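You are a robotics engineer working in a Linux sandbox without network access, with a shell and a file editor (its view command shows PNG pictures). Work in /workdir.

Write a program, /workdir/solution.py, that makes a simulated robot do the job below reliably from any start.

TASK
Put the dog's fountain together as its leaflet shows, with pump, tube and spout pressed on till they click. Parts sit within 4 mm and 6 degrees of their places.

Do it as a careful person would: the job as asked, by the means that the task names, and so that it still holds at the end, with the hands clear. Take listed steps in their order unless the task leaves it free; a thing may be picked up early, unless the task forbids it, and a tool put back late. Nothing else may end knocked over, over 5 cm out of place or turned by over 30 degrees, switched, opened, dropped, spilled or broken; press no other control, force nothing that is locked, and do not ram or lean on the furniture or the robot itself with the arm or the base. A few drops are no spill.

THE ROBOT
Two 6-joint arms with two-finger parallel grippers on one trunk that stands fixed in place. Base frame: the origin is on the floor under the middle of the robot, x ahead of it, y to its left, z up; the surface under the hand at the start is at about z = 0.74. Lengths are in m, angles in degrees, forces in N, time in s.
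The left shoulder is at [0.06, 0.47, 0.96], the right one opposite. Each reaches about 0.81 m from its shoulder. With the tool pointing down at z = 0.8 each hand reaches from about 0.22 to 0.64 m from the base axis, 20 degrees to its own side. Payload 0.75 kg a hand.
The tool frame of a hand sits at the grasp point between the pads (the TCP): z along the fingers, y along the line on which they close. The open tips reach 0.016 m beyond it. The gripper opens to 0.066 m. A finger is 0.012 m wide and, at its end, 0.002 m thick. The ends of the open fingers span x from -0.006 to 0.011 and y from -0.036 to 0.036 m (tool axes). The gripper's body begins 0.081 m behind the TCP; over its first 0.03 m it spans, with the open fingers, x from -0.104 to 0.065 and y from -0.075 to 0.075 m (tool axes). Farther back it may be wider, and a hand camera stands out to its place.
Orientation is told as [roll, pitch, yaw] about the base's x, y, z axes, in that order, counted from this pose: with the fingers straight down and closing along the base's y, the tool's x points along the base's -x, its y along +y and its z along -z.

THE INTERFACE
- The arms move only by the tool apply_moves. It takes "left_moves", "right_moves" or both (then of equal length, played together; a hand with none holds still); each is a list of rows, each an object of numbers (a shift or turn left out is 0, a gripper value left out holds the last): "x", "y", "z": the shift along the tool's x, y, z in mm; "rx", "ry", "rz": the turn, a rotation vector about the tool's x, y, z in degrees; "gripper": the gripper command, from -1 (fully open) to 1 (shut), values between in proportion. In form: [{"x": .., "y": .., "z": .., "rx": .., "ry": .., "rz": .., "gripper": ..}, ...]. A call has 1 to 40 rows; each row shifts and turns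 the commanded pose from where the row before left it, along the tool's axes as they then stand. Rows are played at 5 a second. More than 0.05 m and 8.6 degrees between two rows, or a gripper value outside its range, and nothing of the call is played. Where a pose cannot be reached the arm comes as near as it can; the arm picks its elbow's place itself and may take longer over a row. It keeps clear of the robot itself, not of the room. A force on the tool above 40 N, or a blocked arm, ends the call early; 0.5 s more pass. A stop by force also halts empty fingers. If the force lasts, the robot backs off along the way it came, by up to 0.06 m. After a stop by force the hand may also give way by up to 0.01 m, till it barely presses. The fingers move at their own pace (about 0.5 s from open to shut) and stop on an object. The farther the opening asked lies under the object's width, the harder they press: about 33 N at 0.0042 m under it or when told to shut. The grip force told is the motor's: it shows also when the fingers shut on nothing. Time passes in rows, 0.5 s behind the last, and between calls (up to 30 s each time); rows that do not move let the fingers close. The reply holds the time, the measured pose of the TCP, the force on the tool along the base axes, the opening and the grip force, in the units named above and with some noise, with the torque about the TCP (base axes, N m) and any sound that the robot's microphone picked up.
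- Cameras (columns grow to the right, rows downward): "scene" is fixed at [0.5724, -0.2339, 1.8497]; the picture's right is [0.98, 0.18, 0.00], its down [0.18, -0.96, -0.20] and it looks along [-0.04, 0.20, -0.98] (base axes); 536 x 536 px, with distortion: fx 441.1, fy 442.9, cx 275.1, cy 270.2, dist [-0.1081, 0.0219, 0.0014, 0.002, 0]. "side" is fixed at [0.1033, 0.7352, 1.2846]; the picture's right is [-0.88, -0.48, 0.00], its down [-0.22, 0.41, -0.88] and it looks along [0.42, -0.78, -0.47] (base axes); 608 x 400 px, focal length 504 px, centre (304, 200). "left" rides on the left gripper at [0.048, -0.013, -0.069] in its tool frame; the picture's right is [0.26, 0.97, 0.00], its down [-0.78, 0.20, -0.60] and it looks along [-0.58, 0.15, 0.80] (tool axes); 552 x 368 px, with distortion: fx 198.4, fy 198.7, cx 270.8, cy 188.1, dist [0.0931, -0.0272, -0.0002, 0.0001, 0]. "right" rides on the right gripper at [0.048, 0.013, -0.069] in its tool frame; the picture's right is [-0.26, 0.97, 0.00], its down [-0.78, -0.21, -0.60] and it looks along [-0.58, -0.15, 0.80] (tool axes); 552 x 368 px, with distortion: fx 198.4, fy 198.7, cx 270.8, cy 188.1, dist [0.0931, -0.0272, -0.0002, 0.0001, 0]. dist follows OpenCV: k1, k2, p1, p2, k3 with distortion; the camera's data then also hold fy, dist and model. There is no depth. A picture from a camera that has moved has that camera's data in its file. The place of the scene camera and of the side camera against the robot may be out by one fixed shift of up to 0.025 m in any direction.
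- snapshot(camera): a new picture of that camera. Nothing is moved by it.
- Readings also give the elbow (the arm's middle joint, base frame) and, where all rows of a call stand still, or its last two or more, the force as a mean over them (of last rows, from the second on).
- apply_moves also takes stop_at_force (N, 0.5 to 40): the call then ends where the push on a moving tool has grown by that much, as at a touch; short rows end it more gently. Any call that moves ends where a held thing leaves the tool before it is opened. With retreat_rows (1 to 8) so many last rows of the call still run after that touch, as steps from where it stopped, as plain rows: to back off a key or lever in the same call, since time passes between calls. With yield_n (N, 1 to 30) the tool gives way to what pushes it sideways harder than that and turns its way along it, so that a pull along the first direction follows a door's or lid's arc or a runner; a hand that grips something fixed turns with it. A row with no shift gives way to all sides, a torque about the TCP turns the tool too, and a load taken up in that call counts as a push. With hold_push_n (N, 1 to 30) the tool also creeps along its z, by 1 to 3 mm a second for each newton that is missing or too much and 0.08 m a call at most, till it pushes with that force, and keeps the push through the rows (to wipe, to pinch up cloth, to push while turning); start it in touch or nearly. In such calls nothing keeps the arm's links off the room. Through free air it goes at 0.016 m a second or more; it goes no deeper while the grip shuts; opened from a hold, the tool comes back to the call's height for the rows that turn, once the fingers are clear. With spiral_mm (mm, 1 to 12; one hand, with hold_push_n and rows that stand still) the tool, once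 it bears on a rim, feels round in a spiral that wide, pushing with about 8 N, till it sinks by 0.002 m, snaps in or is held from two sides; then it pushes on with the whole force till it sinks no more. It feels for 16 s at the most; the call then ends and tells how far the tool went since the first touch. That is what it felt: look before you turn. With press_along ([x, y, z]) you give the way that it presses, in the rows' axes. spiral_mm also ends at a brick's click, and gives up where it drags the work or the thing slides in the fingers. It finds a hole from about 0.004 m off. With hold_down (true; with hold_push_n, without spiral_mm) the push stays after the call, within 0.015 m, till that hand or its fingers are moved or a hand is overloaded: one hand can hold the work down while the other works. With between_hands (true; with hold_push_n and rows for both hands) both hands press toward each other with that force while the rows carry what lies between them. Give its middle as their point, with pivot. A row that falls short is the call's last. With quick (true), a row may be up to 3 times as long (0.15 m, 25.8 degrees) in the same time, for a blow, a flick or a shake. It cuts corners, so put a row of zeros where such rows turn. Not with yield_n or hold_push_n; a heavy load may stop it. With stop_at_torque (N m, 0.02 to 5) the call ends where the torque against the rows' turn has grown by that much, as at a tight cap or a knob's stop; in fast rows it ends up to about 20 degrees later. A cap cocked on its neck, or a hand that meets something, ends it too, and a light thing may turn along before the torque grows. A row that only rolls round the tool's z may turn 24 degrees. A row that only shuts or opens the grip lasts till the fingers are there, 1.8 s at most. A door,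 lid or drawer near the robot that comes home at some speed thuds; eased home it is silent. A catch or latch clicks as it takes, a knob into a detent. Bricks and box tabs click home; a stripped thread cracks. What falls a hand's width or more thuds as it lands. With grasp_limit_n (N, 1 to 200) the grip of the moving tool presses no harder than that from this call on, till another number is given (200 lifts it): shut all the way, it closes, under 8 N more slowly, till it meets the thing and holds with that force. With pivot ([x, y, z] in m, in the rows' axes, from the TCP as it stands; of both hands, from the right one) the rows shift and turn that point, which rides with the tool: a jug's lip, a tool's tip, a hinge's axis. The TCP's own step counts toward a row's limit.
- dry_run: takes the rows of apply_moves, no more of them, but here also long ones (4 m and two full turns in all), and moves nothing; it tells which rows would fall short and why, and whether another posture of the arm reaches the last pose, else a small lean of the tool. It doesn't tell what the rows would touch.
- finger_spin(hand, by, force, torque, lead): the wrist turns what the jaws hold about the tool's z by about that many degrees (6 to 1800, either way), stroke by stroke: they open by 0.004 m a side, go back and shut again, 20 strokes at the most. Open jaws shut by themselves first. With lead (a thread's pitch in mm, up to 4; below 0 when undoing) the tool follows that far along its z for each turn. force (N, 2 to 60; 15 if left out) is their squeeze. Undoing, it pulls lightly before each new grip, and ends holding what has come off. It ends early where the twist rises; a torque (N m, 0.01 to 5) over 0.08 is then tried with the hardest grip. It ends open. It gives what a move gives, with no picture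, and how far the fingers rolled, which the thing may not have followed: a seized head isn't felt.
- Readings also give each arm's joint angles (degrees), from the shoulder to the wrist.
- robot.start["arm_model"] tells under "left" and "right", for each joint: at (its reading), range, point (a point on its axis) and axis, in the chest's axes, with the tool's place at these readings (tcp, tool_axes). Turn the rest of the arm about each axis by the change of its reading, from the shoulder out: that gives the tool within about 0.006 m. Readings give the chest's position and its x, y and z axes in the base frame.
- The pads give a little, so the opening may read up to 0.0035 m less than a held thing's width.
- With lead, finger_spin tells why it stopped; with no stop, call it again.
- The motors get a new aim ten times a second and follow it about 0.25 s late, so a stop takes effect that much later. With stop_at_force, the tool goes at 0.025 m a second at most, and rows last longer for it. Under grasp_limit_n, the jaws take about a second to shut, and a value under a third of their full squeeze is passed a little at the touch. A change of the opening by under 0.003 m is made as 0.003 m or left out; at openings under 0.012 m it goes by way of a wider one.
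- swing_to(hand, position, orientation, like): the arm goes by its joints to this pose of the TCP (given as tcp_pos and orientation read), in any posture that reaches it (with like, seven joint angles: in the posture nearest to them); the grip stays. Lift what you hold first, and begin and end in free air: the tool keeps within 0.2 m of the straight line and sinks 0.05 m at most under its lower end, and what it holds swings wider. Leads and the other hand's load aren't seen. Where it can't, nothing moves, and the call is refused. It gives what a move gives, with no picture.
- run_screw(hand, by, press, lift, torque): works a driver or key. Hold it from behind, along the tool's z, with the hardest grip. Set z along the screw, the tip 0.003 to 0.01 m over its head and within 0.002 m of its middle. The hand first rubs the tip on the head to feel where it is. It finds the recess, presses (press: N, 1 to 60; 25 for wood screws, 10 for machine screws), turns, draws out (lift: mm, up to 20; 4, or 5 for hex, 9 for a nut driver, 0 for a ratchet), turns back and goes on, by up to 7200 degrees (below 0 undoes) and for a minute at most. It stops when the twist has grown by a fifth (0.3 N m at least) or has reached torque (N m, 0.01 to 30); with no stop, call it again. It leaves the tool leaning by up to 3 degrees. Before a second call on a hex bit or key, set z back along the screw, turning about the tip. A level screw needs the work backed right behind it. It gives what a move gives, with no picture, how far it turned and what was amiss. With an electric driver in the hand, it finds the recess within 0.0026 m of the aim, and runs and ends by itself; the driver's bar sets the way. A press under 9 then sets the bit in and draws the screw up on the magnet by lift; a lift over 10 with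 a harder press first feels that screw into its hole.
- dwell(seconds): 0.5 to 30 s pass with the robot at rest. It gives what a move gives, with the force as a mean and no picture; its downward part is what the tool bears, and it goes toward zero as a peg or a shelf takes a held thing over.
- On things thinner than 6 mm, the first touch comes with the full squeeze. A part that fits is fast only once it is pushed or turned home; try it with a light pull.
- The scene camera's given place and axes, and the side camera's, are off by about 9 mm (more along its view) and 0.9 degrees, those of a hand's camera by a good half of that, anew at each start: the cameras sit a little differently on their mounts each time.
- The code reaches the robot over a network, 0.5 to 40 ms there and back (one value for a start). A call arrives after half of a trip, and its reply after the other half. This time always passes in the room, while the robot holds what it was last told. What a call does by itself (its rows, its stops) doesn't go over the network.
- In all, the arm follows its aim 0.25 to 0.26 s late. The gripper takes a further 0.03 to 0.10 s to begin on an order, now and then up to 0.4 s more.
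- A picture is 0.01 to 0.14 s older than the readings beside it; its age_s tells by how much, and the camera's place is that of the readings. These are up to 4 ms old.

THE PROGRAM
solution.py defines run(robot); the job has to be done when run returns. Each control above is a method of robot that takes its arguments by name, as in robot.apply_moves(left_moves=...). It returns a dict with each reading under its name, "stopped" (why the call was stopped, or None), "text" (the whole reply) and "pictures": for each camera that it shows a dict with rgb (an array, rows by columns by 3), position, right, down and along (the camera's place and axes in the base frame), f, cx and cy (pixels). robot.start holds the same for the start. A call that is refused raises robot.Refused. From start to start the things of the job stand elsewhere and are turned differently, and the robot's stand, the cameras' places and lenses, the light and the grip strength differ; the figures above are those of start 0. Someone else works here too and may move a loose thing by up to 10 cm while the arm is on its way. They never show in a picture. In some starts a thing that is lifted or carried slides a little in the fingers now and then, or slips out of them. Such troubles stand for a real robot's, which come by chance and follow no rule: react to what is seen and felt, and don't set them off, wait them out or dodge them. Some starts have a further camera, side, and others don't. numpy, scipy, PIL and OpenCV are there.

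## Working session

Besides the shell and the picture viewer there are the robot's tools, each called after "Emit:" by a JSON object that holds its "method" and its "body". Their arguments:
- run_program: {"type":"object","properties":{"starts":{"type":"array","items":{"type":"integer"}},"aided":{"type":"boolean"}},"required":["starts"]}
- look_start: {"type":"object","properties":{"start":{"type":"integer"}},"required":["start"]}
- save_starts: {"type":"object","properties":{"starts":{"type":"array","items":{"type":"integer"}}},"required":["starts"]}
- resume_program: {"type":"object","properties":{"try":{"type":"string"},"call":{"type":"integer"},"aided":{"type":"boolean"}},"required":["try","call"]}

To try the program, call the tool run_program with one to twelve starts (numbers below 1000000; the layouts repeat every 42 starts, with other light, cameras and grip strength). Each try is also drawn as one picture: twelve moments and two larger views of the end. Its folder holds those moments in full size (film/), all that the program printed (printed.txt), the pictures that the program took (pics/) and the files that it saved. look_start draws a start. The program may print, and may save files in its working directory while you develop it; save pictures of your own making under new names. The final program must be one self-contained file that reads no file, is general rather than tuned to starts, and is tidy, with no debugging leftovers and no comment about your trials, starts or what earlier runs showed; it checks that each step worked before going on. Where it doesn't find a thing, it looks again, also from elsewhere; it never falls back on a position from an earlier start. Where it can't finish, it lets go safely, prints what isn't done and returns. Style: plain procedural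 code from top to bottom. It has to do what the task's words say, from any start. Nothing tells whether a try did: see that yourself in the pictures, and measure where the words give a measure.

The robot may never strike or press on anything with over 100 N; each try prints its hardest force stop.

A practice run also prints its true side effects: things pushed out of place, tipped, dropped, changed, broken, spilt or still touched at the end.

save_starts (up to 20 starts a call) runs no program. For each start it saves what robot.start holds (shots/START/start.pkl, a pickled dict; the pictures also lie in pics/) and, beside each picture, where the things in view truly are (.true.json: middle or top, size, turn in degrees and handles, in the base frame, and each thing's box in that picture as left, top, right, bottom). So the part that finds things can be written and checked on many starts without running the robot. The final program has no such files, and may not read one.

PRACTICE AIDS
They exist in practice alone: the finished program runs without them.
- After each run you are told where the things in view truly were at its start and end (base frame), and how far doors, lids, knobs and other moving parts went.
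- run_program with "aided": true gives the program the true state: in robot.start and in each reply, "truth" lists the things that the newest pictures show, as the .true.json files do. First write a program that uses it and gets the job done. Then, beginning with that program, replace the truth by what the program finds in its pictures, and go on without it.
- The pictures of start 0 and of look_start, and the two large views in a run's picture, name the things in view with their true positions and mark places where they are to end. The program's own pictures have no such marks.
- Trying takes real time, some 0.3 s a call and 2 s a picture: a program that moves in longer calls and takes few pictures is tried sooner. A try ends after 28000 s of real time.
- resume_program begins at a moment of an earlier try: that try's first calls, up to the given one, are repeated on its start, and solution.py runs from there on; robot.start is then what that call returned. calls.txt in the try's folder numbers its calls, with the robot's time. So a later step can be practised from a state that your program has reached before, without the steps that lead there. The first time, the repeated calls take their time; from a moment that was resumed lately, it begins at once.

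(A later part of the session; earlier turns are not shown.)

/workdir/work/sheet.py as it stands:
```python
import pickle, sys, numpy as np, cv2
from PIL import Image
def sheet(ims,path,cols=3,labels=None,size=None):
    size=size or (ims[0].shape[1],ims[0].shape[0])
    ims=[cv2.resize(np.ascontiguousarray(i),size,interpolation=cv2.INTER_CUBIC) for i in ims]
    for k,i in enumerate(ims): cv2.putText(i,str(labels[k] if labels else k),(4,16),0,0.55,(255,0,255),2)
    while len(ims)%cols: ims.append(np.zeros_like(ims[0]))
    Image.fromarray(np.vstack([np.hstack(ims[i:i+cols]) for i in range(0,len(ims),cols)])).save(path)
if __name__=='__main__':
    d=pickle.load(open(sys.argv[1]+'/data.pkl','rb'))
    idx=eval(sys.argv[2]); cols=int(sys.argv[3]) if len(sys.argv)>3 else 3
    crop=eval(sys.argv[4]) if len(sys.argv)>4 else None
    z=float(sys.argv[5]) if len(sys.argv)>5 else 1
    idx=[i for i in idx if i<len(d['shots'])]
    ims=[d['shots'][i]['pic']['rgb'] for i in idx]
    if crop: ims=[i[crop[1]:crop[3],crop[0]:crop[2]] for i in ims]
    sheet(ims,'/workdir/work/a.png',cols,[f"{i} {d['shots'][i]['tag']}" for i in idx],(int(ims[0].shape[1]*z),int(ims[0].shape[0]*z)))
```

```bash
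cd /workdir/work; cat dbg.py; cat lib.py; cat brief.py; cat ed.py
```

```text
# dev wrapper: logs and records everything; never part of the final program
import lib
from lib import *
import functools, traceback
G=lib.__dict__
LOG=open('log.txt','w'); S=SimpleNamespace(n=0,shots=[],truth=None,depth=0,t=0,cur=None)
def out(*a): print(f'{S.n:4d}','  '*S.depth+' '.join(str(x) for x in a),file=LOG,flush=True)
class Proxy:
    def __init__(s,r): s.r=r; s.start=r.start; s.Refused=r.Refused
    def __getattr__(s,k):
        f=getattr(s.r,k)
        def g(**kw):
            o=f(**kw); S.n+=1; S.t=o.get('time_s',S.t)
            if o.get('stopped'):
                S.truth=o.get('truth'); out('!!',o['stopped'][:70],'w',o.get('left_gripper_width'),o.get('right_gripper_width'),f't={S.t}',*[tr(n) for n,s in W.parts.items() if s.base in HANDS])
            for l in o['text'].splitlines():
                if l.startswith('heard'): out('**',l)
            S.truth=o.get('truth')
            if k=='snapshot':
                S.truth=o.get('truth'); c=kw['camera']
                S.cur=dict(n=S.n,cam=c,pic=o['pictures'][c],truth=S.truth,fits=[]); S.shots.append(S.cur)
            return o
        return g
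def wrapf(name,pre=None,post=None,nest=True):
    f=G[name]
    def g(*a,**k):
        if pre: out(name,pre(*a,**k))
        S.depth+=nest
        try: r=f(*a,**k)
        finally: S.depth-=nest
        if post: 
            t=post(r,*a,**k)
            if t is not None: out(name,t)
        return r
    G[name]=g
def lean_of(g): return np.arctan2(-g[2,0],-g[2,2])/DEG
def mm(v): return np.round(np.array(v)*1000,1)
def tr(name):
    if not S.truth: return ''
    B=[t for t in S.truth if 'basin' in t['name']]; r=''
    for t in S.truth:
        if true_pose(t)[0]==kind_of(name):
            if B and name!='basin' and np.hypot(*(np.array(t['centre'])-B[0]['centre'])[:2])<.09:
                d=about_z(-B[0]['yaw']*DEG)[:2,:2]@(np.array(t['centre'])-B[0]['centre'])[:2]
                r+=f" T{mm(d)} z{(t['foot_top_z'][0]-.75)*1000:.0f} t{t['tilt']:.0f}"+(f" y{wrap(t['yaw']-B[0]['yaw'],180):.0f}" if name in('tray','plate') else '')
            elif name in W.parts and np.hypot(*(np.array(t['centre'])-place_of(name)[:3,3])[:2])<.05: r+=f" T{mm(t['centre'])} t{t['tilt']:.0f}"
    return r
def p_sight(r,view,name,*a):
    if r: S.cur['fits'].append((name,r.pose,r.share,r.matched,r.surprise,shown_edges(view,name,r.pose)))
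def p_look(r,hand,*wanted,**k):
    S.cur.update(q={h:W.arms[h].q.copy() for h in HANDS},w={h:W.arms[h].width for h in HANDS},tag=' '.join(wanted),mount=mount(hand),places={n:place_of(n) for n in W.parts},eye=tool_pose(hand)@mount(hand))
    t=f'#{len(S.shots)-1} {hand[0]} {"ok" if r else "MISSING"} '
    for name,pose,sh,m,su,_ in S.cur['fits']:
        if name in wanted or su>25:
            t+=f' {name[:4]}:{sh:.2f}/{m:.0f}/{su:.0f}'
            if name in wanted and name in W.parts: t+=str(mm((S.cur['eye']@pose)[:3,3]-place_of(name)[:3,3]))
        else: t+=' '+name[:2]
    for n in wanted:
        if n in W.parts and W.parts[n].base=='basin': t+=f' | off{mm(W.parts[n].pose[:3,3])} t{tilt_of(W.parts[n].pose)/DEG:.1f}'
        if n in W.parts and W.parts[n].base in HANDS: t+=f' | in{mm(apply(inverse(W.parts[n].pose),PINCH))} t{tilt_of(place_of(n))/DEG:.1f}'
        t+=tr(n)
    return t
def miss(hand,goal,point): return mm(apply(tool_pose(hand),point)-apply(goal,point))
wrapf('sight',post=p_sight,nest=False); wrapf('look',post=p_look,nest=False)
wrapf('find',post=lambda r,v,n,h=(): f'{n} {v.camera} '+(f'{r.share:.2f} {mm(place_of(n)[:3,3])} t{tilt_of(place_of(n))/DEG:.0f}'+tr(n) if r else 'NONE') if W.done or len(S.shots)>1 or not r else None)
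wrapf('advance',pre=lambda n:f'{n} t={S.t:.0f} cpu={time.process_time():.0f}')
wrapf('pick_up',pre=lambda h,n,g:f'{h} {n} lean {lean_of(g):.0f} at {mm(place_of(n)[:3,3])}',post=lambda r,h,n,g:f'w={W.arms[h].width*1000:.1f}')
wrapf('set_down',pre=lambda h,n,s=():f'{h} {n} {s and mm(s[0][:3,3])}')
wrapf('shift_basin',pre=lambda p:f'{p.hand} {mm(place_of("basin")[:2,3])} -> {mm(p.target[:2,3])} r{gap_between(p.target,place_of("basin"))[1]/DEG:.0f}',post=lambda r,p:f'missed by {np.array(gap_between(p.target,place_of("basin")))/[MM,DEG]}')
wrapf('insert',pre=lambda h,n,s:f'{h} {n} d={distance_from(h,place_of("basin")[:3,3]):.3f}')
wrapf('settle',post=lambda r,h,g,p,*a:None if r and len(a)<3 else f'{r} {miss(h,g,p)} yaw {yaw_of(tool_pose(h)@inverse(g))/DEG:.1f} ang {gap_between(g,tool_pose(h))[1]/DEG:.1f}'+(tr(held_by(h)) if held_by(h) else ''))
wrapf('sweep',pre=lambda n,v:n); wrapf('regroup',pre=lambda:[round(W.arms[h].width*1000,1) for h in HANDS])
wrapf('tap_ring',pre=lambda p:f'{p.hand} {p.cost:.1f}'+tr('ring'))
wrapf('sink',post=lambda r,h,g,p,f:None if f>0 and r<f+.002 else f'{miss(h,g,p)} F{W.arms[h].force}')
wrapf('press_home',post=lambda r,h,n,s,c:f'{r} {miss(h,aim(n,s),W.parts[n].pose[:3,3])} F{W.arms[h].force} cmd {S.force}')
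_bd=G['bear_down']; S.force=0
def bd(h,g,p,f,*a): S.force=f; return _bd(h,g,p,f,*a)
G['bear_down']=bd
_sj=G['set_jaws']
def sj(h,w,**k):
    _sj(h,w,**k)
    if held_by(h)=='ring' and w>0: out('jaws',round(W.arms[h].width*1000,1),tr('ring'))
G['set_jaws']=sj
S.plays=[]; S.wanted=None
_play=G['play']
def play_(h,commands,rest=0):
    a=W.arms[h]; f=sys._getframe(1); rec=dict(n=S.n,h=h,q0=a.q.copy(),c0=a.command.copy(),cs=np.array(commands),by=f.f_code.co_name,up=f.f_back.f_code.co_name,load=held_by(h),t0=S.t,trim=a.trim.copy(),fw=a.forward.copy())
    if rec['by']=='nudge': rec.update(wanted=f.f_locals['wanted'].copy(),lift=f.f_locals['lift'],free=f.f_locals['free'],miss=f.f_locals['miss'].copy())
    try: return _play(h,commands,rest)
    finally: rec.update(q1=a.q.copy(),F=a.force.copy(),t1=S.t); S.plays.append(rec)
G['play']=play_
def checkpoint():
    pickle.dump({k:v for k,v in vars(W).items() if k not in('robot','view')},open(f'ck_{S.n}.pkl','wb'))
_adv=G['advance']
def adv(n): checkpoint(); return _adv(n)
G['advance']=adv
_tk=G['take_readings']
def _print(*a): out('>>',*a); print(*a)
G['print']=_print
def run(robot):
    t0=time.time()
    try:
        if os.path.exists('/workdir/work/hook.py'): exec(open('/workdir/work/hook.py').read(),globals())
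        if robot.start.get('time_s',1)>0:
            f=open('/workdir/work/resume.txt').read().strip(); vars(W).update(pickle.load(open('/workdir/runs/'+f,'rb'))); S.n=int(f.split('_')[-1][:-4]); W.robot=Proxy(robot); G['build']()
        else: G['run'](Proxy(robot))
    except Exception: out(traceback.format_exc()); raise
    finally:
        out(f'end t={S.t:.0f} real={time.time()-t0:.0f} cpu={time.process_time():.0f}'); pickle.dump(S.shots,open('data.pkl','wb')); pickle.dump(S.plays,open('plays.pkl','wb'))
# dev: load production sources into this namespace
import sys, pickle, glob, time, os
sys.path.insert(0,'/workdir/work')
for _f in sorted(glob.glob('/workdir/work/src/p*.py')): exec(compile(open(_f).read(),_f,'exec'))
np.set_printoptions(precision=1,suppress=True,linewidth=200)
from sheet import sheet
W=world
TRUE={'basin':'basin','pump':'pump','ring':'ring','tube':'tube','tray':'tray','filter':'carbon','plate':'plate','cap':'cap','board':'board'}
def true_pose(t):
    k=[k for k,v in TRUE.items() if v in t['name']]
    if not k: return None,None
    k=k[0]; p=np.array(t['centre'],float); p[2]=t['foot_top_z'][0] if k!='board' else .75
    if t['tilt'] and k!='board': p[2]=t['centre'][2]-SHAPES[k].height/2
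    yaw=t['yaw']*DEG if SHAPES[k].core.any() else 0
    if k=='board': yaw=wrap(yaw+np.pi/2,np.pi)
    return k,pose_of(p,about_z(yaw))
def draw(view,items,z=2,gamma=.7):
    im=cv2.resize((255*(view.rgb/255.).clip(0,1)**gamma).astype(np.uint8),None,fx=z,fy=z,interpolation=cv2.INTER_CUBIC)
    for edges,pose,col in items:
        if not len(edges): continue
        px,n,_=trace(view,edges,pose); off,clear=nearest_edges(view,px,n,edges[:,3],2); cov=view.covered[pixel_indices(view,px)]
        for (u,v),o,c,h in zip((px+.5)*z-.5,off,clear,cov):
            if not h: cv2.circle(im,(int(u*16),int(v*16)),int(7+4*z),col or ((0,255,0) if c>.5 and abs(o)<.8 else (255,0,0)),-1,cv2.LINE_AA,4)
    return im
def around(view,im,name,pose,z,size=235):
    f=SHAPES[kind_of(name)]; V=apply(pose,[0,0,f.height/2]); u,v=project(view,V)*z; r=int(z*view.focal[0]*(max(f.half.max(),f.height/2)*1.25+.008)/np.linalg.norm(V))
    return cv2.resize(cv2.getRectSubPix(im,(2*r,2*r),(float(u),float(v))),(size,size),interpolation=cv2.INTER_AREA)
# brief.py RUN [lines] : one-line-per-event digest of the logs
import sys,glob,re
for f in sorted(glob.glob(f'/workdir/runs/{sys.argv[1]}*/log.txt'),key=lambda s:int(s.split('start')[1].split('/')[0])):
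    L=open(f).read().splitlines(); ev=[]; cur=''
    for l in L:
        if re.search(r'>>|MISSING|settle False|\*\* heard: (?!snap)|Error|Traceback',l) or '!!' in l and 'row 1 ' not in l: ev.append(re.sub(r'\s+',' ',l)[:170])
    seq=' '.join((re.search(r'(shift_basin|set_down|insert) (l|r)\w+ (\w+)?',l) or [0,'','',''])[1][:2]+':'+(re.search(r'(shift_basin|set_down|insert) (l|r)\w+ (\w+)?',l)[3] or '')[:3] for l in L if re.search(r'(shift_basin|set_down|insert) (l|r)',l))
    print('==',f.split('/')[3],L[-1].strip(),'|',seq.replace('in:',''))
    for e in ev[:int(sys.argv[2]) if len(sys.argv)>2 else 8]: print('   ',e)
def sub(f,*pairs):
    import glob
    p=glob.glob(f'/workdir/work/src/{f}*.py')[0] if len(f)<=3 else '/workdir/work/'+f
    s=open(p).read()
    for a,b in zip(pairs[::2],pairs[1::2]):
        assert s.count(a)==1,(f,s.count(a),a[:70])
        s=s.replace(a,b)
    open(p,'w').write(s)
def fn(f,name,new):
    "replace a whole top-level function"
    import glob,re
    p=glob.glob(f'/workdir/work/src/{f}*.py')[0]; s=open(p).read()
    m=re.search(r'^def '+name+r'\(.*?(?=^\S|\Z)',s,re.S|re.M); assert m,name
    s=s[:m.start()]+(new.strip('\n')+'\n\n\n' if new.strip() else '')+s[m.end():]
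    open(p,'w').write(s.rstrip('\n')+'\n')
```

Emit:
{"method": "run_program", "body": {"starts": [6,7,15,22,2,17,18,19], "aided": true}}

```text
start 6: the program ran to its end; ended at 555 s after 475 calls; force stops 0; side effects: none; picture: runs/033_start6/film.png
truly, at the start (base frame, m): fountain basin middle [0.603, -0.22, 0.787], turned -171.0 degrees; foam ring middle [0.406, -0.562, 0.761], turned 131.0 degrees; filter tray middle [0.567, 0.004, 0.762], turned -153.0 degrees; carbon filter middle [0.36, 0.054, 0.757], turned -53.0 degrees; carbon filter middle [0.336, -0.057, 0.757], turned -44.0 degrees; drinking plate middle [0.571, -0.529, 0.762], turned 108.0 degrees; water pump middle [0.34, -0.176, 0.77], turned 115.0 degrees; riser tube middle [0.369, -0.364, 0.788], turned -89.0 degrees; spout cap middle [0.326, -0.306, 0.763], turned 180.0 degrees; beige work board middle [0.469, -0.278, 0.749], turned -89.0 degrees
truly, at the end (base frame, m): fountain basin middle [0.603, -0.22, 0.787], turned -171.0 degrees; foam ring middle [0.603, -0.219, 0.772], turned 153.0 degrees; filter tray middle [0.605, -0.219, 0.808], turned -171.0 degrees; carbon filter middle [0.659, -0.211, 0.807], turned -92.0 degrees; carbon filter middle [0.55, -0.228, 0.807], turned -55.0 degrees; drinking plate middle [0.604, -0.219, 0.83], turned -171.0 degrees; water pump middle [0.603, -0.22, 0.776], turned 84.0 degrees; riser tube middle [0.603, -0.22, 0.824], turned -82.0 degrees; spout cap middle [0.603, -0.22, 0.864], turned -179.0 degrees; folded blue shorts middle [0.462, 0.445, 0.764], turned -89.0 degrees; folded grey shorts middle [0.454, 0.442, 0.748], turned -91.0 degrees; beige work board middle [0.469, -0.278, 0.749], turned -89.0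 degrees
Trouble: the ring does not sit right.
The fountain is put together.

start 7: the program ran to its end; ended at 620 s after 507 calls; force stops 0; side effects: none; picture: runs/033_start7/film.png
truly, at the start (base frame, m): fountain basin middle [0.513, -0.176, 0.787], turned 84.0 degrees; foam ring middle [0.321, -0.015, 0.76], turned -96.0 degrees; filter tray middle [0.583, 0.215, 0.762], turned -94.0 degrees; carbon filter middle [0.414, 0.271, 0.757], turned -28.0 degrees; carbon filter middle [0.417, 0.034, 0.757], turned -36.0 degrees; drinking plate middle [0.525, -0.451, 0.762], turned 89.0 degrees; water pump middle [0.38, 0.112, 0.77], turned 21.0 degrees; riser tube middle [0.376, -0.219, 0.788], turned -94.0 degrees; spout cap middle [0.369, -0.115, 0.763], turned -98.0 degrees; beige work board middle [0.483, -0.142, 0.749], turned -94.0 degrees
truly, at the end (base frame, m): fountain basin middle [0.386, 0.025, 0.787], turned 125.0 degrees; foam ring middle [0.385, 0.024, 0.772], turned -86.0 degrees; filter tray middle [0.387, 0.024, 0.808], turned -54.0 degrees; carbon filter middle [0.355, 0.069, 0.807], turned -95.0 degrees; carbon filter middle [0.42, -0.022, 0.807], turned -38.0 degrees; drinking plate middle [0.386, 0.025, 0.83], turned 125.0 degrees; water pump middle [0.386, 0.025, 0.776], turned 88.0 degrees; riser tube middle [0.386, 0.025, 0.824], turned -60.0 degrees; spout cap middle [0.386, 0.025, 0.864], turned -75.0 degrees; folded blue shorts middle [0.462, 0.645, 0.764], turned -89.0 degrees; folded grey shorts middle [0.454, 0.642, 0.748], turned -91.0 degrees
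Trouble: the ring does not sit right.
The fountain is put together.

start 15: the program ran to its end; ended at 548 s after 447 calls; force stops 0; side effects: none; picture: runs/033_start15/film.png
truly, at the start (base frame, m): fountain basin middle [0.55, 0.106, 0.787], turned -104.0 degrees; foam ring middle [0.33, 0.038, 0.761], turned -103.0 degrees; filter tray middle [0.523, 0.326, 0.762], turned 171.0 degrees; carbon filter middle [0.355, 0.375, 0.757], turned -93.0 degrees; carbon filter middle [0.304, 0.281, 0.757], turned 36.0 degrees; drinking plate middle [0.525, -0.172, 0.762], turned -29.0 degrees; water pump middle [0.323, 0.155, 0.77], turned -89.0 degrees; riser tube middle [0.325, -0.02, 0.788], turned -89.0 degrees; spout cap middle [0.318, -0.227, 0.763], turned 80.0 degrees; beige work board middle [0.424, 0.066, 0.749], turned -89.0 degrees
truly, at the end (base frame, m): fountain basin middle [0.391, 0.047, 0.787], turned -57.0 degrees; foam ring middle [0.392, 0.046, 0.772], turned -29.0 degrees; filter tray middle [0.392, 0.045, 0.808], turned 123.0 degrees; carbon filter middle [0.363, 0.092, 0.807], turned -120.0 degrees; carbon filter middle [0.422, -0.002, 0.807], turned 0.0 degrees; drinking plate middle [0.392, 0.046, 0.83], turned -57.0 degrees; water pump middle [0.391, 0.047, 0.776], turned -26.0 degrees; riser tube middle [0.391, 0.047, 0.824], turned -12.0 degrees; spout cap middle [0.391, 0.047, 0.864], turned 94.0 degrees; folded blue shorts middle [0.412, 0.795, 0.764], turned -89.0 degrees; folded grey shorts middle [0.404, 0.792, 0.748], turned -91.0 degrees
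The fountain is put together.

start 22: the program ran to its end; ended at 723 s after 584 calls; force stops 0; side effects: none; picture: runs/033_start22/film.png
truly, at the start (base frame, m): fountain basin middle [0.582, -0.199, 0.787], turned -12.0 degrees; foam ring middle [0.388, -0.43, 0.761], turned -160.0 degrees; filter tray middle [0.592, 0.183, 0.762], turned 126.0 degrees; carbon filter middle [0.43, 0.243, 0.757], turned 62.0 degrees; carbon filter middle [0.393, 0.102, 0.757], turned -151.0 degrees; drinking plate middle [0.581, -0.43, 0.762], turned 144.0 degrees; water pump middle [0.458, -0.04, 0.77], turned 35.0 degrees; riser tube middle [0.393, -0.241, 0.788], turned -91.0 degrees; spout cap middle [0.313, -0.18, 0.758], turned 156.0 degrees; beige work board middle [0.495, -0.158, 0.749], turned -91.0 degrees
truly, at the end (base frame, m): fountain basin middle [0.374, -0.056, 0.787], turned -14.0 degrees; foam ring middle [0.375, -0.057, 0.772], turned -140.0 degrees; filter tray middle [0.375, -0.057, 0.808], turned 167.0 degrees; carbon filter middle [0.43, -0.069, 0.807], turned 69.0 degrees; carbon filter middle [0.321, -0.045, 0.807], turned -145.0 degrees; drinking plate middle [0.374, -0.055, 0.83], turned 166.0 degrees; water pump middle [0.374, -0.056, 0.776], turned 21.0 degrees; riser tube middle [0.374, -0.056, 0.824], turned -101.0 degrees; spout cap middle [0.374, -0.056, 0.864], turned -132.0 degrees; folded blue shorts middle [0.462, 0.545, 0.764], turned -89.0 degrees; folded grey shorts middle [0.454, 0.542, 0.748], turned -91.0 degrees
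Trouble: the ring does not sit right.
Trouble: the ring does not sit right.
Trouble: the ring does not sit right.
Trouble: the ring does not sit right.
The fountain is put together.

start 2: the program ran to its end; ended at 651 s after 553 calls; force stops 0; side effects: none; picture: runs/033_start2/film.png
truly, at the start (base frame, m): fountain basin middle [0.637, -0.204, 0.787], turned 109.0 degrees; foam ring middle [0.373, -0.387, 0.761], turned 24.0 degrees; filter tray middle [0.642, 0.173, 0.762], turned 29.0 degrees; carbon filter middle [0.545, 0.002, 0.757], turned -64.0 degrees; carbon filter middle [0.464, 0.141, 0.757], turned 141.0 degrees; drinking plate middle [0.611, -0.484, 0.762], turned 99.0 degrees; water pump middle [0.427, -0.033, 0.77], turned 149.0 degrees; riser tube middle [0.428, -0.231, 0.788], turned -95.0 degrees; spout cap middle [0.367, -0.21, 0.763], turned -107.0 degrees; beige work board middle [0.535, -0.155, 0.749], turned -95.0 degrees
truly, at the end (base frame, m): fountain basin middle [0.586, -0.219, 0.787], turned 107.0 degrees; foam ring middle [0.587, -0.22, 0.772], turned 40.0 degrees; filter tray middle [0.585, -0.219, 0.808], turned -73.0 degrees; carbon filter middle [0.568, -0.165, 0.807], turned -138.0 degrees; carbon filter middle [0.602, -0.272, 0.807], turned 57.0 degrees; drinking plate middle [0.587, -0.219, 0.83], turned 107.0 degrees; water pump middle [0.586, -0.219, 0.776], turned 127.0 degrees; riser tube middle [0.586, -0.219, 0.824], turned -97.0 degrees; spout cap middle [0.586, -0.219, 0.864], turned -118.0 degrees; folded blue shorts middle [0.512, 0.595, 0.764], turned -89.0 degrees; folded grey shorts middle [0.504, 0.592, 0.748], turned -91.0 degrees
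Trouble: the ring does not sit right.
The fountain is put together.

start 17: the program ran to its end; ended at 431 s after 341 calls; force stops 0; side effects: none; picture: runs/033_start17/film.png
truly, at the start (base frame, m): fountain basin middle [0.555, -0.079, 0.787], turned 106.0 degrees; foam ring middle [0.286, -0.272, 0.761], turned 51.0 degrees; filter tray middle [0.552, 0.192, 0.762], turned 43.0 degrees; carbon filter middle [0.326, 0.25, 0.757], turned -111.0 degrees; carbon filter middle [0.376, 0.136, 0.757], turned -53.0 degrees; drinking plate middle [0.536, -0.398, 0.762], turned -159.0 degrees; water pump middle [0.356, 0.007, 0.77], turned -179.0 degrees; riser tube middle [0.325, -0.199, 0.788], turned -90.0 degrees; spout cap middle [0.268, -0.391, 0.763], turned -50.0 degrees; beige work board middle [0.425, -0.114, 0.749], turned -90.0 degrees
truly, at the end (base frame, m): fountain basin middle [0.533, -0.122, 0.787], turned 103.0 degrees; foam ring middle [0.537, -0.122, 0.786], turned 34.0 degrees; filter tray middle [0.552, 0.192, 0.762], turned 43.0 degrees; carbon filter middle [0.326, 0.25, 0.757], turned -111.0 degrees; carbon filter middle [0.376, 0.136, 0.757], turned -53.0 degrees; drinking plate middle [0.536, -0.397, 0.762], turned -159.0 degrees; water pump middle [0.533, -0.122, 0.776], turned 153.0 degrees; riser tube middle [0.325, -0.199, 0.788], turned -90.0 degrees; spout cap middle [0.268, -0.391, 0.763], turned -50.0 degrees; folded blue shorts middle [0.412, 0.595, 0.764], turned -89.0 degrees; folded grey shorts middle [0.404, 0.592, 0.748], turned -91.0 degrees
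Trouble: the ring does not sit right.
Trouble: the ring does not sit right.
Trouble: the ring does not sit right.
Trouble: the ring does not sit right.
Trouble: the ring does not sit right.
Trouble: the ring does not sit right.
Trouble: the ring does not sit right.
Trouble: the ring does not sit right.
Trouble: the ring does not sit right.
Trouble: the ring does not sit right.
Not fitted: ring, tube, tray, first filter, second filter, plate, cap.

start 18: the program ran to its end; ended at 584 s after 486 calls; force stops 1, the hardest at 52 N; side effects: none; picture: runs/033_start18/film.png
truly, at the start (base frame, m): fountain basin middle [0.533, -0.016, 0.787], turned -84.0 degrees; foam ring middle [0.34, -0.065, 0.761], turned 25.0 degrees; filter tray middle [0.56, 0.281, 0.762], turned 142.0 degrees; carbon filter middle [0.35, 0.337, 0.757], turned -106.0 degrees; carbon filter middle [0.359, 0.152, 0.757], turned -175.0 degrees; drinking plate middle [0.588, -0.309, 0.762], turned 10.0 degrees; water pump middle [0.405, 0.234, 0.77], turned -5.0 degrees; riser tube middle [0.389, -0.146, 0.788], turned -88.0 degrees; spout cap middle [0.353, -0.349, 0.763], turned 116.0 degrees; beige work board middle [0.487, -0.058, 0.749], turned -88.0 degrees
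truly, at the end (base frame, m): fountain basin middle [0.499, -0.1, 0.787], turned -86.0 degrees; foam ring middle [0.487, -0.111, 0.786], turned -8.0 degrees; filter tray middle [0.56, 0.281, 0.762], turned 142.0 degrees; carbon filter middle [0.35, 0.337, 0.757], turned -106.0 degrees; carbon filter middle [0.359, 0.152, 0.757], turned -175.0 degrees; drinking plate middle [0.588, -0.309, 0.762], turned 10.0 degrees; water pump middle [0.499, -0.1, 0.776], turned -54.0 degrees; riser tube middle [0.389, -0.146, 0.788], turned -88.0 degrees; spout cap middle [0.353, -0.349, 0.763], turned 116.0 degrees; folded blue shorts middle [0.462, 0.695, 0.764], turned -89.0 degrees; folded grey shorts middle [0.454, 0.692, 0.748], turned -91.0 degrees
Trouble: the ring does not sit right.
Trouble: the ring does not sit right.
Trouble: the ring does not sit right.
Trouble: the ring does not sit right.
Trouble: the ring does not sit right.
Trouble: the fingers do not get down round the ring.
Trouble: the fingers do not get down round the ring.
Trouble: the fingers do not get down round the ring.
Trouble: the right arm stopped in row 3 (right hand): the force on the tool passed its limit at 52 N (the readings are from after the stop); the commanded pose is now the measured one.
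Trouble: the fingers do not get down round the ring.
Not fitted: ring, tube, tray, first filter, second filter, plate, cap.

start 19: the program ran to its end; ended at 612 s after 495 calls; force stops 0; side effects: none; picture: runs/033_start19/film.png
truly, at the start (base frame, m): fountain basin middle [0.531, -0.062, 0.787], turned 86.0 degrees; foam ring middle [0.331, -0.042, 0.761], turned -49.0 degrees; filter tray middle [0.556, 0.315, 0.762], turned -159.0 degrees; carbon filter middle [0.349, 0.303, 0.757], turned -148.0 degrees; carbon filter middle [0.36, 0.15, 0.757], turned 26.0 degrees; drinking plate middle [0.541, -0.315, 0.762], turned 151.0 degrees; water pump middle [0.595, 0.15, 0.77], turned 71.0 degrees; riser tube middle [0.362, -0.113, 0.788], turned -92.0 degrees; spout cap middle [0.364, 0.042, 0.763], turned -22.0 degrees; beige work board middle [0.466, -0.032, 0.749], turned -92.0 degrees
truly, at the end (base frame, m): fountain basin middle [0.479, 0.018, 0.787], turned 70.0 degrees; foam ring middle [0.479, 0.018, 0.772], turned -101.0 degrees; filter tray middle [0.478, 0.018, 0.808], turned 69.0 degrees; carbon filter middle [0.498, 0.071, 0.807], turned 171.0 degrees; carbon filter middle [0.459, -0.034, 0.807], turned 25.0 degrees; drinking plate middle [0.479, 0.019, 0.83], turned -110.0 degrees; water pump middle [0.479, 0.018, 0.776], turned 99.0 degrees; riser tube middle [0.479, 0.018, 0.824], turned -115.0 degrees; spout cap middle [0.479, 0.018, 0.864], turned -21.0 degrees; folded blue shorts middle [0.412, 0.745, 0.764], turned -89.0 degrees; folded grey shorts middle [0.404, 0.742, 0.748], turned -91.0 degrees
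truly, parts that move: laundry light switch turns from -7 (shut) to 7 (open) degrees: 7 at the start, 7 to 7 on the way, 7 at the end
The fountain is put together.
```

```bash
cd /workdir/work; cat src/p0_head.py src/p1_arm.py
```

```text
"""Puts the dog's fountain together: pump, foam ring, tube, tray, two filters, plate and spout.

Lengths are in metres and angles in radians. A pose is a 4 x 4 matrix in the base frame.
"""
from itertools import chain
from types import SimpleNamespace

import cv2
import numpy as np
from scipy.linalg import block_diag

DEG = np.pi / 180
MM = 0.001
HANDS = ("left", "right")

# All that the program knows; run() fills it in.
world = SimpleNamespace()


class Trouble(Exception):
    """A step did not work out."""


# ---------------------------------------------------------------- geometry

def turn(vector):
    return cv2.Rodrigues(np.array(vector, float))[0]


def turn_vector(matrix):
    return cv2.Rodrigues(np.ascontiguousarray(matrix))[0].ravel()


def about_x(angle):
    c, s = np.cos(angle), np.sin(angle)
    return np.array([[1, 0, 0], [0, c, -s], [0, s, c]])


def about_y(angle):
    c, s = np.cos(angle), np.sin(angle)
    return np.array([[c, 0, s], [0, 1, 0], [-s, 0, c]])


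def about_z(angle):
    c, s = np.cos(angle), np.sin(angle)
    return np.array([[c, -s, 0], [s, c, 0], [0, 0, 1]])


def pose_of(position, axes=None):
    pose = np.eye(4)
    pose[:3, 3] = position
    if axes is not None:
        pose[:3, :3] = axes
    return pose


def inverse(pose):
    return pose_of(-pose[:3, :3].T @ pose[:3, 3], pose[:3, :3].T)


def apply(pose, points):
    return np.asarray(points) @ pose[:3, :3].T + pose[:3, 3]


def shifted(pose, shift):
    moved = pose.copy()
    moved[..., :3, 3] += shift
    return moved


def raised(pose, height):
    return shifted(pose, [0, 0, height])


def unit(vectors):
    return vectors / (np.linalg.norm(vectors, axis=-1, keepdims=True) + 1e-12)


def wrap(angle, period=2 * np.pi):
    return (angle + period / 2) % period - period / 2


def yaw_of(pose):
    return np.arctan2(pose[1, 0], pose[0, 0])


def tilt_of(pose):
    return np.arccos(np.clip(pose[2, 2], -1, 1))


def pose_from(step):
    """The pose of a small step: three shifts and a rotation vector."""
    return pose_of(step[:3], turn(step[3:]))


def step_from(pose):
    return np.r_[pose[:3, 3], turn_vector(pose[:3, :3])]


def adjoint(pose):
    """Carries a small step from the frame that the pose describes into the frame that it is given in."""
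    x, y, z = pose[:3, 3]
    matrix = np.zeros((6, 6))
    matrix[:3, :3] = matrix[3:, 3:] = pose[:3, :3]
    matrix[:3, 3:] = np.array([[0, -z, y], [z, 0, -x], [-y, x, 0]]) @ pose[:3, :3]
    return matrix


def squared(axes):
    """The rotation nearest to a matrix."""
    left, _, right = np.linalg.svd(axes)
    return left @ right


def between(first, second, share):
    swing = turn_vector(second[:3, :3] @ first[:3, :3].T)
    return pose_of(first[:3, 3] + share * (second[:3, 3] - first[:3, 3]), turn(share * swing) @ first[:3, :3])


def gap_between(first, second):
    """Distance and angle from one pose to another."""
    cosine = (np.sum(first[:3, :3] * second[:3, :3]) - 1) / 2
    return np.linalg.norm(first[:3, 3] - second[:3, 3]), np.arccos(np.clip(cosine, -1, 1))

# ---------------------------------------------------------------- the arms

SHOULDER = {"left": np.array([0.06, 0.47, 0.96]), "right": np.array([0.06, -0.47, 0.96])}
UPPER_ARM, FOREARM, HAND_LENGTH = 0.3058, 0.300, 0.1997
REACH = 0.594                                        # from shoulder to wrist, with the elbow still bent
STIFFNESS = np.array([43, 265, 227, 10.4, 37, 10.4])  # of the joints, N m per radian
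POINTING_DOWN = np.diag([-1.0, 1.0, -1.0])
OPEN = 0.066
TIP = 0.016                                          # the fingertips reach this far beyond the TCP
FINGERTIPS = np.array([2 * MM, 0, TIP])
PINCH = np.array([2, 0, 8]) * MM                     # the middle of the fingertips' faces, in the tool's frame


def links(hand, q):
    """The tool's pose at the joint angles q, with the axis of each joint and a point on it."""
    waist = about_z(q[0])
    fore = waist @ about_y(q[1] + q[2])
    rolled = fore @ about_z(q[3])
    axes = rolled @ about_y(q[4]) @ about_z(q[5])
    elbow = SHOULDER[hand] + UPPER_ARM * (waist @ about_y(q[1]))[:, 2]
    wrist = elbow + FOREARM * fore[:, 2]
    joint_axes = np.array([waist[:, 2], waist[:, 1], waist[:, 1], fore[:, 2], rolled[:, 1], axes[:, 2]])
    points = np.array([SHOULDER[hand], SHOULDER[hand], elbow, wrist, wrist, wrist])
    return pose_of(wrist + HAND_LENGTH * axes[:, 2], axes), joint_axes, points


def wrist_at(hand, pose):
    """From the shoulder to the wrist; this and the next functions also take whole arrays of poses."""
    return pose[..., :3, 3] - HAND_LENGTH * pose[..., :3, 2] - SHOULDER[hand]


def solve_joints(hand, pose):
    x, y, z = np.moveaxis(wrist_at(hand, pose), -1, 0)
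    elbow = np.arccos(np.clip((x * x + y * y + z * z - UPPER_ARM ** 2 - FOREARM ** 2) / (2 * UPPER_ARM * FOREARM), -1, 1))
    waist = np.arctan2(y, x)
    shoulder = np.arctan2(np.hypot(x, y), z) - np.arctan2(FOREARM * np.sin(elbow), UPPER_ARM + FOREARM * np.cos(elbow))
    x, y, z = np.moveaxis(pose[..., :3, :3], (-2, -1), (0, 1))
    x, y = x * np.cos(waist) + y * np.sin(waist), y * np.cos(waist) - x * np.sin(waist)
    x, z = x * np.cos(shoulder + elbow) - z * np.sin(shoulder + elbow), z * np.cos(shoulder + elbow) + x * np.sin(shoulder + elbow)
    return np.stack([waist, shoulder, elbow, np.arctan2(y[2], x[2]), np.arccos(np.clip(z[2], -1, 1)), np.arctan2(z[1], -z[0])], axis=-1)


def joints_for(hand, pose):
    """The joint readings at which the tool truly has this pose."""
    error = world.arms[hand].error
    return solve_joints(hand, shifted(pose, -error[6:9])) - error[:6]


def stretch(hand, pose):
    """The distance from the shoulder to the wrist that a pose asks for, as the arm reads it."""
    error = world.arms[hand].error
    beyond = np.linalg.norm(wrist_at(hand, pose) - error[6:9], axis=-1) - UPPER_ARM - FOREARM
    elbow = joints_for(hand, pose)[..., 2]
    return np.sqrt(UPPER_ARM ** 2 + FOREARM ** 2 + 2 * UPPER_ARM * FOREARM * np.cos(elbow)) + np.maximum(beyond, 0)


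def reachable(hand, pose, slack=0.0):
    _, shoulder, _, roll, pitch, spin = np.moveaxis(joints_for(hand, pose) / DEG, -1, 0)
    length = stretch(hand, pose)
    beyond = np.max([shoulder - 77.5, abs(roll) - 80, 14 - pitch, pitch - 120, abs(spin) - 160], axis=0)
    return (0.24 - slack < length) & (length < REACH + slack) & (beyond < 500 * slack)


def tool_pose(hand, q=None):
    """Where the tool truly is, given what has been learnt of the arm's errors."""
    arm = world.arms[hand]
    return shifted(links(hand, (arm.q if q is None else q) + arm.error[:6])[0], arm.error[6:9])


def jacobian(hand, q, point):
    """Shift and turn of a point that rides with the tool, per radian of each joint."""
    error = world.arms[hand].error
    _, axes, points = links(hand, q + error[:6])
    return np.hstack([np.cross(axes, point - error[6:9] - points), axes]).T


def within_reach(hand, pose):
    """The pose, drawn toward the shoulder as far as needed."""
    inward = -unit(wrist_at(hand, pose) * [1, 1, 0])
    for _ in range(4):
        pose = shifted(pose, inward * max(0, stretch(hand, pose) - REACH))
    return pose


def bearing(hand, point):
    return np.arctan2(point[1] - SHOULDER[hand][1], point[0] - SHOULDER[hand][0])


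def hand_axes(heading, lean=0.0):
    """Tool axes with the jaws closing level and across the heading, the fingers leaning along it."""
    return about_z(heading) @ about_y(-lean) @ POINTING_DOWN


def listen(reply):
    world.clicks += any(line.startswith("heard") and ("snap" in line or "click" in line) for line in reply["text"].splitlines())


def take_readings(reply):
    for hand, arm in world.arms.items():
        roll, pitch, yaw = np.array(reply[hand + "_orientation"]) * DEG
        axes = about_z(yaw) @ about_y(pitch) @ about_x(roll) @ POINTING_DOWN
        arm.q = solve_joints(hand, pose_of(reply[hand + "_tcp_pos"], axes))
        arm.angles = reply[hand + "_joint angles"]
        arm.width = reply[hand + "_gripper_width"]
        arm.force = np.array(reply.get(hand + "_mean force", reply[hand + "_wrist_force"]))
    listen(reply)


def leads(hand, q):
    """How far the command has to lead each joint when it turns backward (row 0) or forward (row 1)."""
    upper, fore = np.sin(q[1]), np.sin(q[1] + q[2])
    return world.arms[hand].trim + DEG * np.array([
        [-0.25, -0.25 - 1.55 * upper - 0.76 * fore, -1.15, -0.08, -0.1, -0.3],
        [0.2, 0.1 - 0.62 * upper - 0.1 * fore, -0.12, 0.08, 0.1, 0.3]])


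def play(hand, commands, rest=0):
    """Send joint commands as rows of apply_moves."""
    arm = world.arms[hand]
    poses, width = [links(hand, arm.command)[0]], arm.width
    for command in commands:
        first, goal = poses[-1], links(hand, command)[0]
        distance, angle = gap_between(first, goal)
        count = int(max(distance / 0.048, angle / (8.3 * DEG))) + 1
        poses += [between(first, goal, (i + 1) / count) for i in range(count)]
    steps = [step_from(inverse(first) @ second) / np.repeat([MM, DEG], 3) for first, second in zip(poses, poses[1:])]
    rows = [dict(zip(("x", "y", "z", "rx", "ry", "rz"), step.tolist())) for step in steps] + [{}] * rest
    for first in range(0, len(rows), 40):
        reply = world.robot.apply_moves(**{hand + "_moves": rows[first:first + 40]})
        take_readings(reply)
        if reply["stopped"]:
            arm.command, arm.adrift = arm.q.copy(), True
            if "left the tool" in reply["stopped"] and abs(arm.width - width) < 3 * MM:
                # The jaws have not shut, so the part may only have crept; the next picture will tell.
                nearest = np.argmin([np.abs(command - arm.q).sum() for command in commands])
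                return play(hand, commands[nearest:], rest)
            if "measured" not in reply["stopped"]:
                anchor(hand)
            raise Trouble(f"the {hand} arm {reply['stopped']}")
    arm.command = np.array(commands[-1])


def anchor(hand):
    """Swing to where the arm is, in free air; its command, which a stop sets adrift, is then known exactly."""
    arm = world.arms[hand]
    command = arm.q + leads(hand, arm.q).mean(0)
    pose = links(hand, command)[0]
    axes = pose[:3, :3] @ POINTING_DOWN
    angles = np.array([np.arctan2(axes[2, 1], axes[2, 2]), -np.arcsin(axes[2, 0]), yaw_of(axes)]) / DEG
    arm.adrift = False
    take_readings(world.robot.swing_to(hand=hand, position=pose[:3, 3].tolist(), orientation=angles.tolist(),
                                       like=list(arm.angles)))
    arm.command = command


def follow(hand, poses, rest=0):
    """Go through poses, with each joint's command leading by its friction and sag."""
    arm = world.arms[hand]
    commands, last = [], arm.q
    for pose in poses:
        q = joints_for(hand, pose)
        moving = np.abs(q - last) > 0.12 * DEG
        arm.forward = np.where(moving, q > last, arm.forward)
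        last = np.where(moving, q, last)
        lead = leads(hand, q)
        commands.append(q + np.where(arm.forward, lead[1], lead[0]))
    play(hand, commands, rest)


def straight(first, second, step=0.03):
    distance, angle = gap_between(first, second)
    count = int(max(distance / step, angle / (6 * DEG))) + 1
    return [between(first, second, (i + 1) / count) for i in range(count)]


def glide(hand, goal, step=0.03):
    follow(hand, [within_reach(hand, pose) for pose in straight(tool_pose(hand), goal, step)])


def nudge(hand, goal, point, lift=True, free=True):
    """One fine correction of a point on the tool. The wrist has little friction and does the sideways
    part; the shoulder does the height; waist and elbow rest."""
    arm = world.arms[hand]
    now = tool_pose(hand)
    miss = apply(goal, point) - apply(now, point)
    twist = turn_vector(goal[:3, :3] @ now[:3, :3].T)[2]
    rates = jacobian(hand, arm.q, apply(now, point))
    used, rows = ([1, 3, 4, 5], [0, 1, 2, 5]) if lift else ([3, 4, 5], [0, 1, 5])
    wanted = arm.q.copy()
    wanted[used] += np.linalg.solve(rates[rows][:, used], np.r_[miss, 0, 0, twist][rows])
    lead = leads(hand, arm.q)
    command = wanted + lead.mean(0)
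    if lift:
        arm.forward[1] = wanted[1] > arm.q[1]
        command[1] = wanted[1] + lead[int(arm.forward[1]), 1]
    # The robot ignores very small changes of its aim; a short roll to and fro makes it take them.
    play(hand, [command + [0, 0, 0, 0, 0, 1.3 * DEG], command])
    if free:
        off = np.clip(wanted - arm.q, -0.6 * DEG, 0.6 * DEG)
        arm.trim += off * [0.5, 0, 0.5, 0.2, 0.2, 0.2]
        arm.trim[int(arm.forward[1]), 1] += 0.4 * off[1] * lift
        arm.trim = np.clip(arm.trim, -DEG, DEG)


def settle(hand, goal, point, across, height=1.5 * MM, twist=2 * DEG):
    """Correct until a point on the tool is where the goal has it."""
    arm = world.arms[hand]
    for attempt in range(12):
        now = tool_pose(hand)
        miss = apply(goal, point) - apply(now, point)
        off = joints_for(hand, goal) - arm.q
        if attempt < 3 and max(abs(off[0]) / 0.4, abs(off[2]) / 0.8) > DEG:
            follow(hand, [goal])
            off = np.clip(joints_for(hand, goal) - arm.q, -DEG, DEG)
            arm.trim[arm.forward[:3].astype(int), [0, 1, 2]] += 0.5 * off[:3]
        elif np.hypot(miss[0], miss[1]) > across or abs(miss[2]) > height or abs(yaw_of(goal @ inverse(now))) > twist:
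            nudge(hand, goal, point, lift=abs(miss[2]) > 0.7 * height)
        else:
            return True
    return False


def sink(hand, goal, point, floor):
    """Go down over the goal in short steps, to the height `floor` above it or till something bears the hand.
    Returns the height at which it came to rest."""
    def height():
        return (apply(tool_pose(hand), point) - apply(goal, point))[2]

    stalls = 0
    while (before := height()) > floor + 1.5 * MM and stalls < (3 if before > 2 * MM else 1):
        step = min(before - floor, 7 * MM) if stalls == 0 else (3 + 3.5 * stalls) * MM
        nudge(hand, raised(goal, before - step), point, free=False)
        stalls = 0 if before - height() > min(step / 3, 1.5 * MM) else stalls + 1
    return height()


def bear_down(hand, goal, point, force, rest=1):
    """Push straight down through a point on the tool, wherever its height has come to be."""
    arm = world.arms[hand]
    now = apply(tool_pose(hand), point)
    q = joints_for(hand, raised(goal, now[2] - apply(goal, point)[2]))
    q[[0, 2]] = arm.q[[0, 2]]
    rates = jacobian(hand, q, apply(tool_pose(hand, q), point))
    miss = np.r_[apply(goal, point)[:2], now[2]] - apply(tool_pose(hand, q), point)
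    q[[1, 3, 4]] += np.linalg.solve(rates[:3, [1, 3, 4]], miss)
    lead = leads(hand, q)
    command = q + lead.mean(0) - force * rates[2] / STIFFNESS
    command[1] += (lead[1, 1] - lead[0, 1]) / 2
    play(hand, [command], rest)


def set_jaws(hand, width, **limit):
    arm = world.arms[hand]
    q, command, row = arm.q, arm.command, {"gripper": float(np.clip(1 - 2 * width / OPEN, -1, 1))}
    reply = world.robot.apply_moves(**{hand + "_moves": [row]}, **limit)
    take_readings(reply)
    if reply["stopped"]:
        arm.command, arm.adrift = q, True
        play(hand, [command])
```

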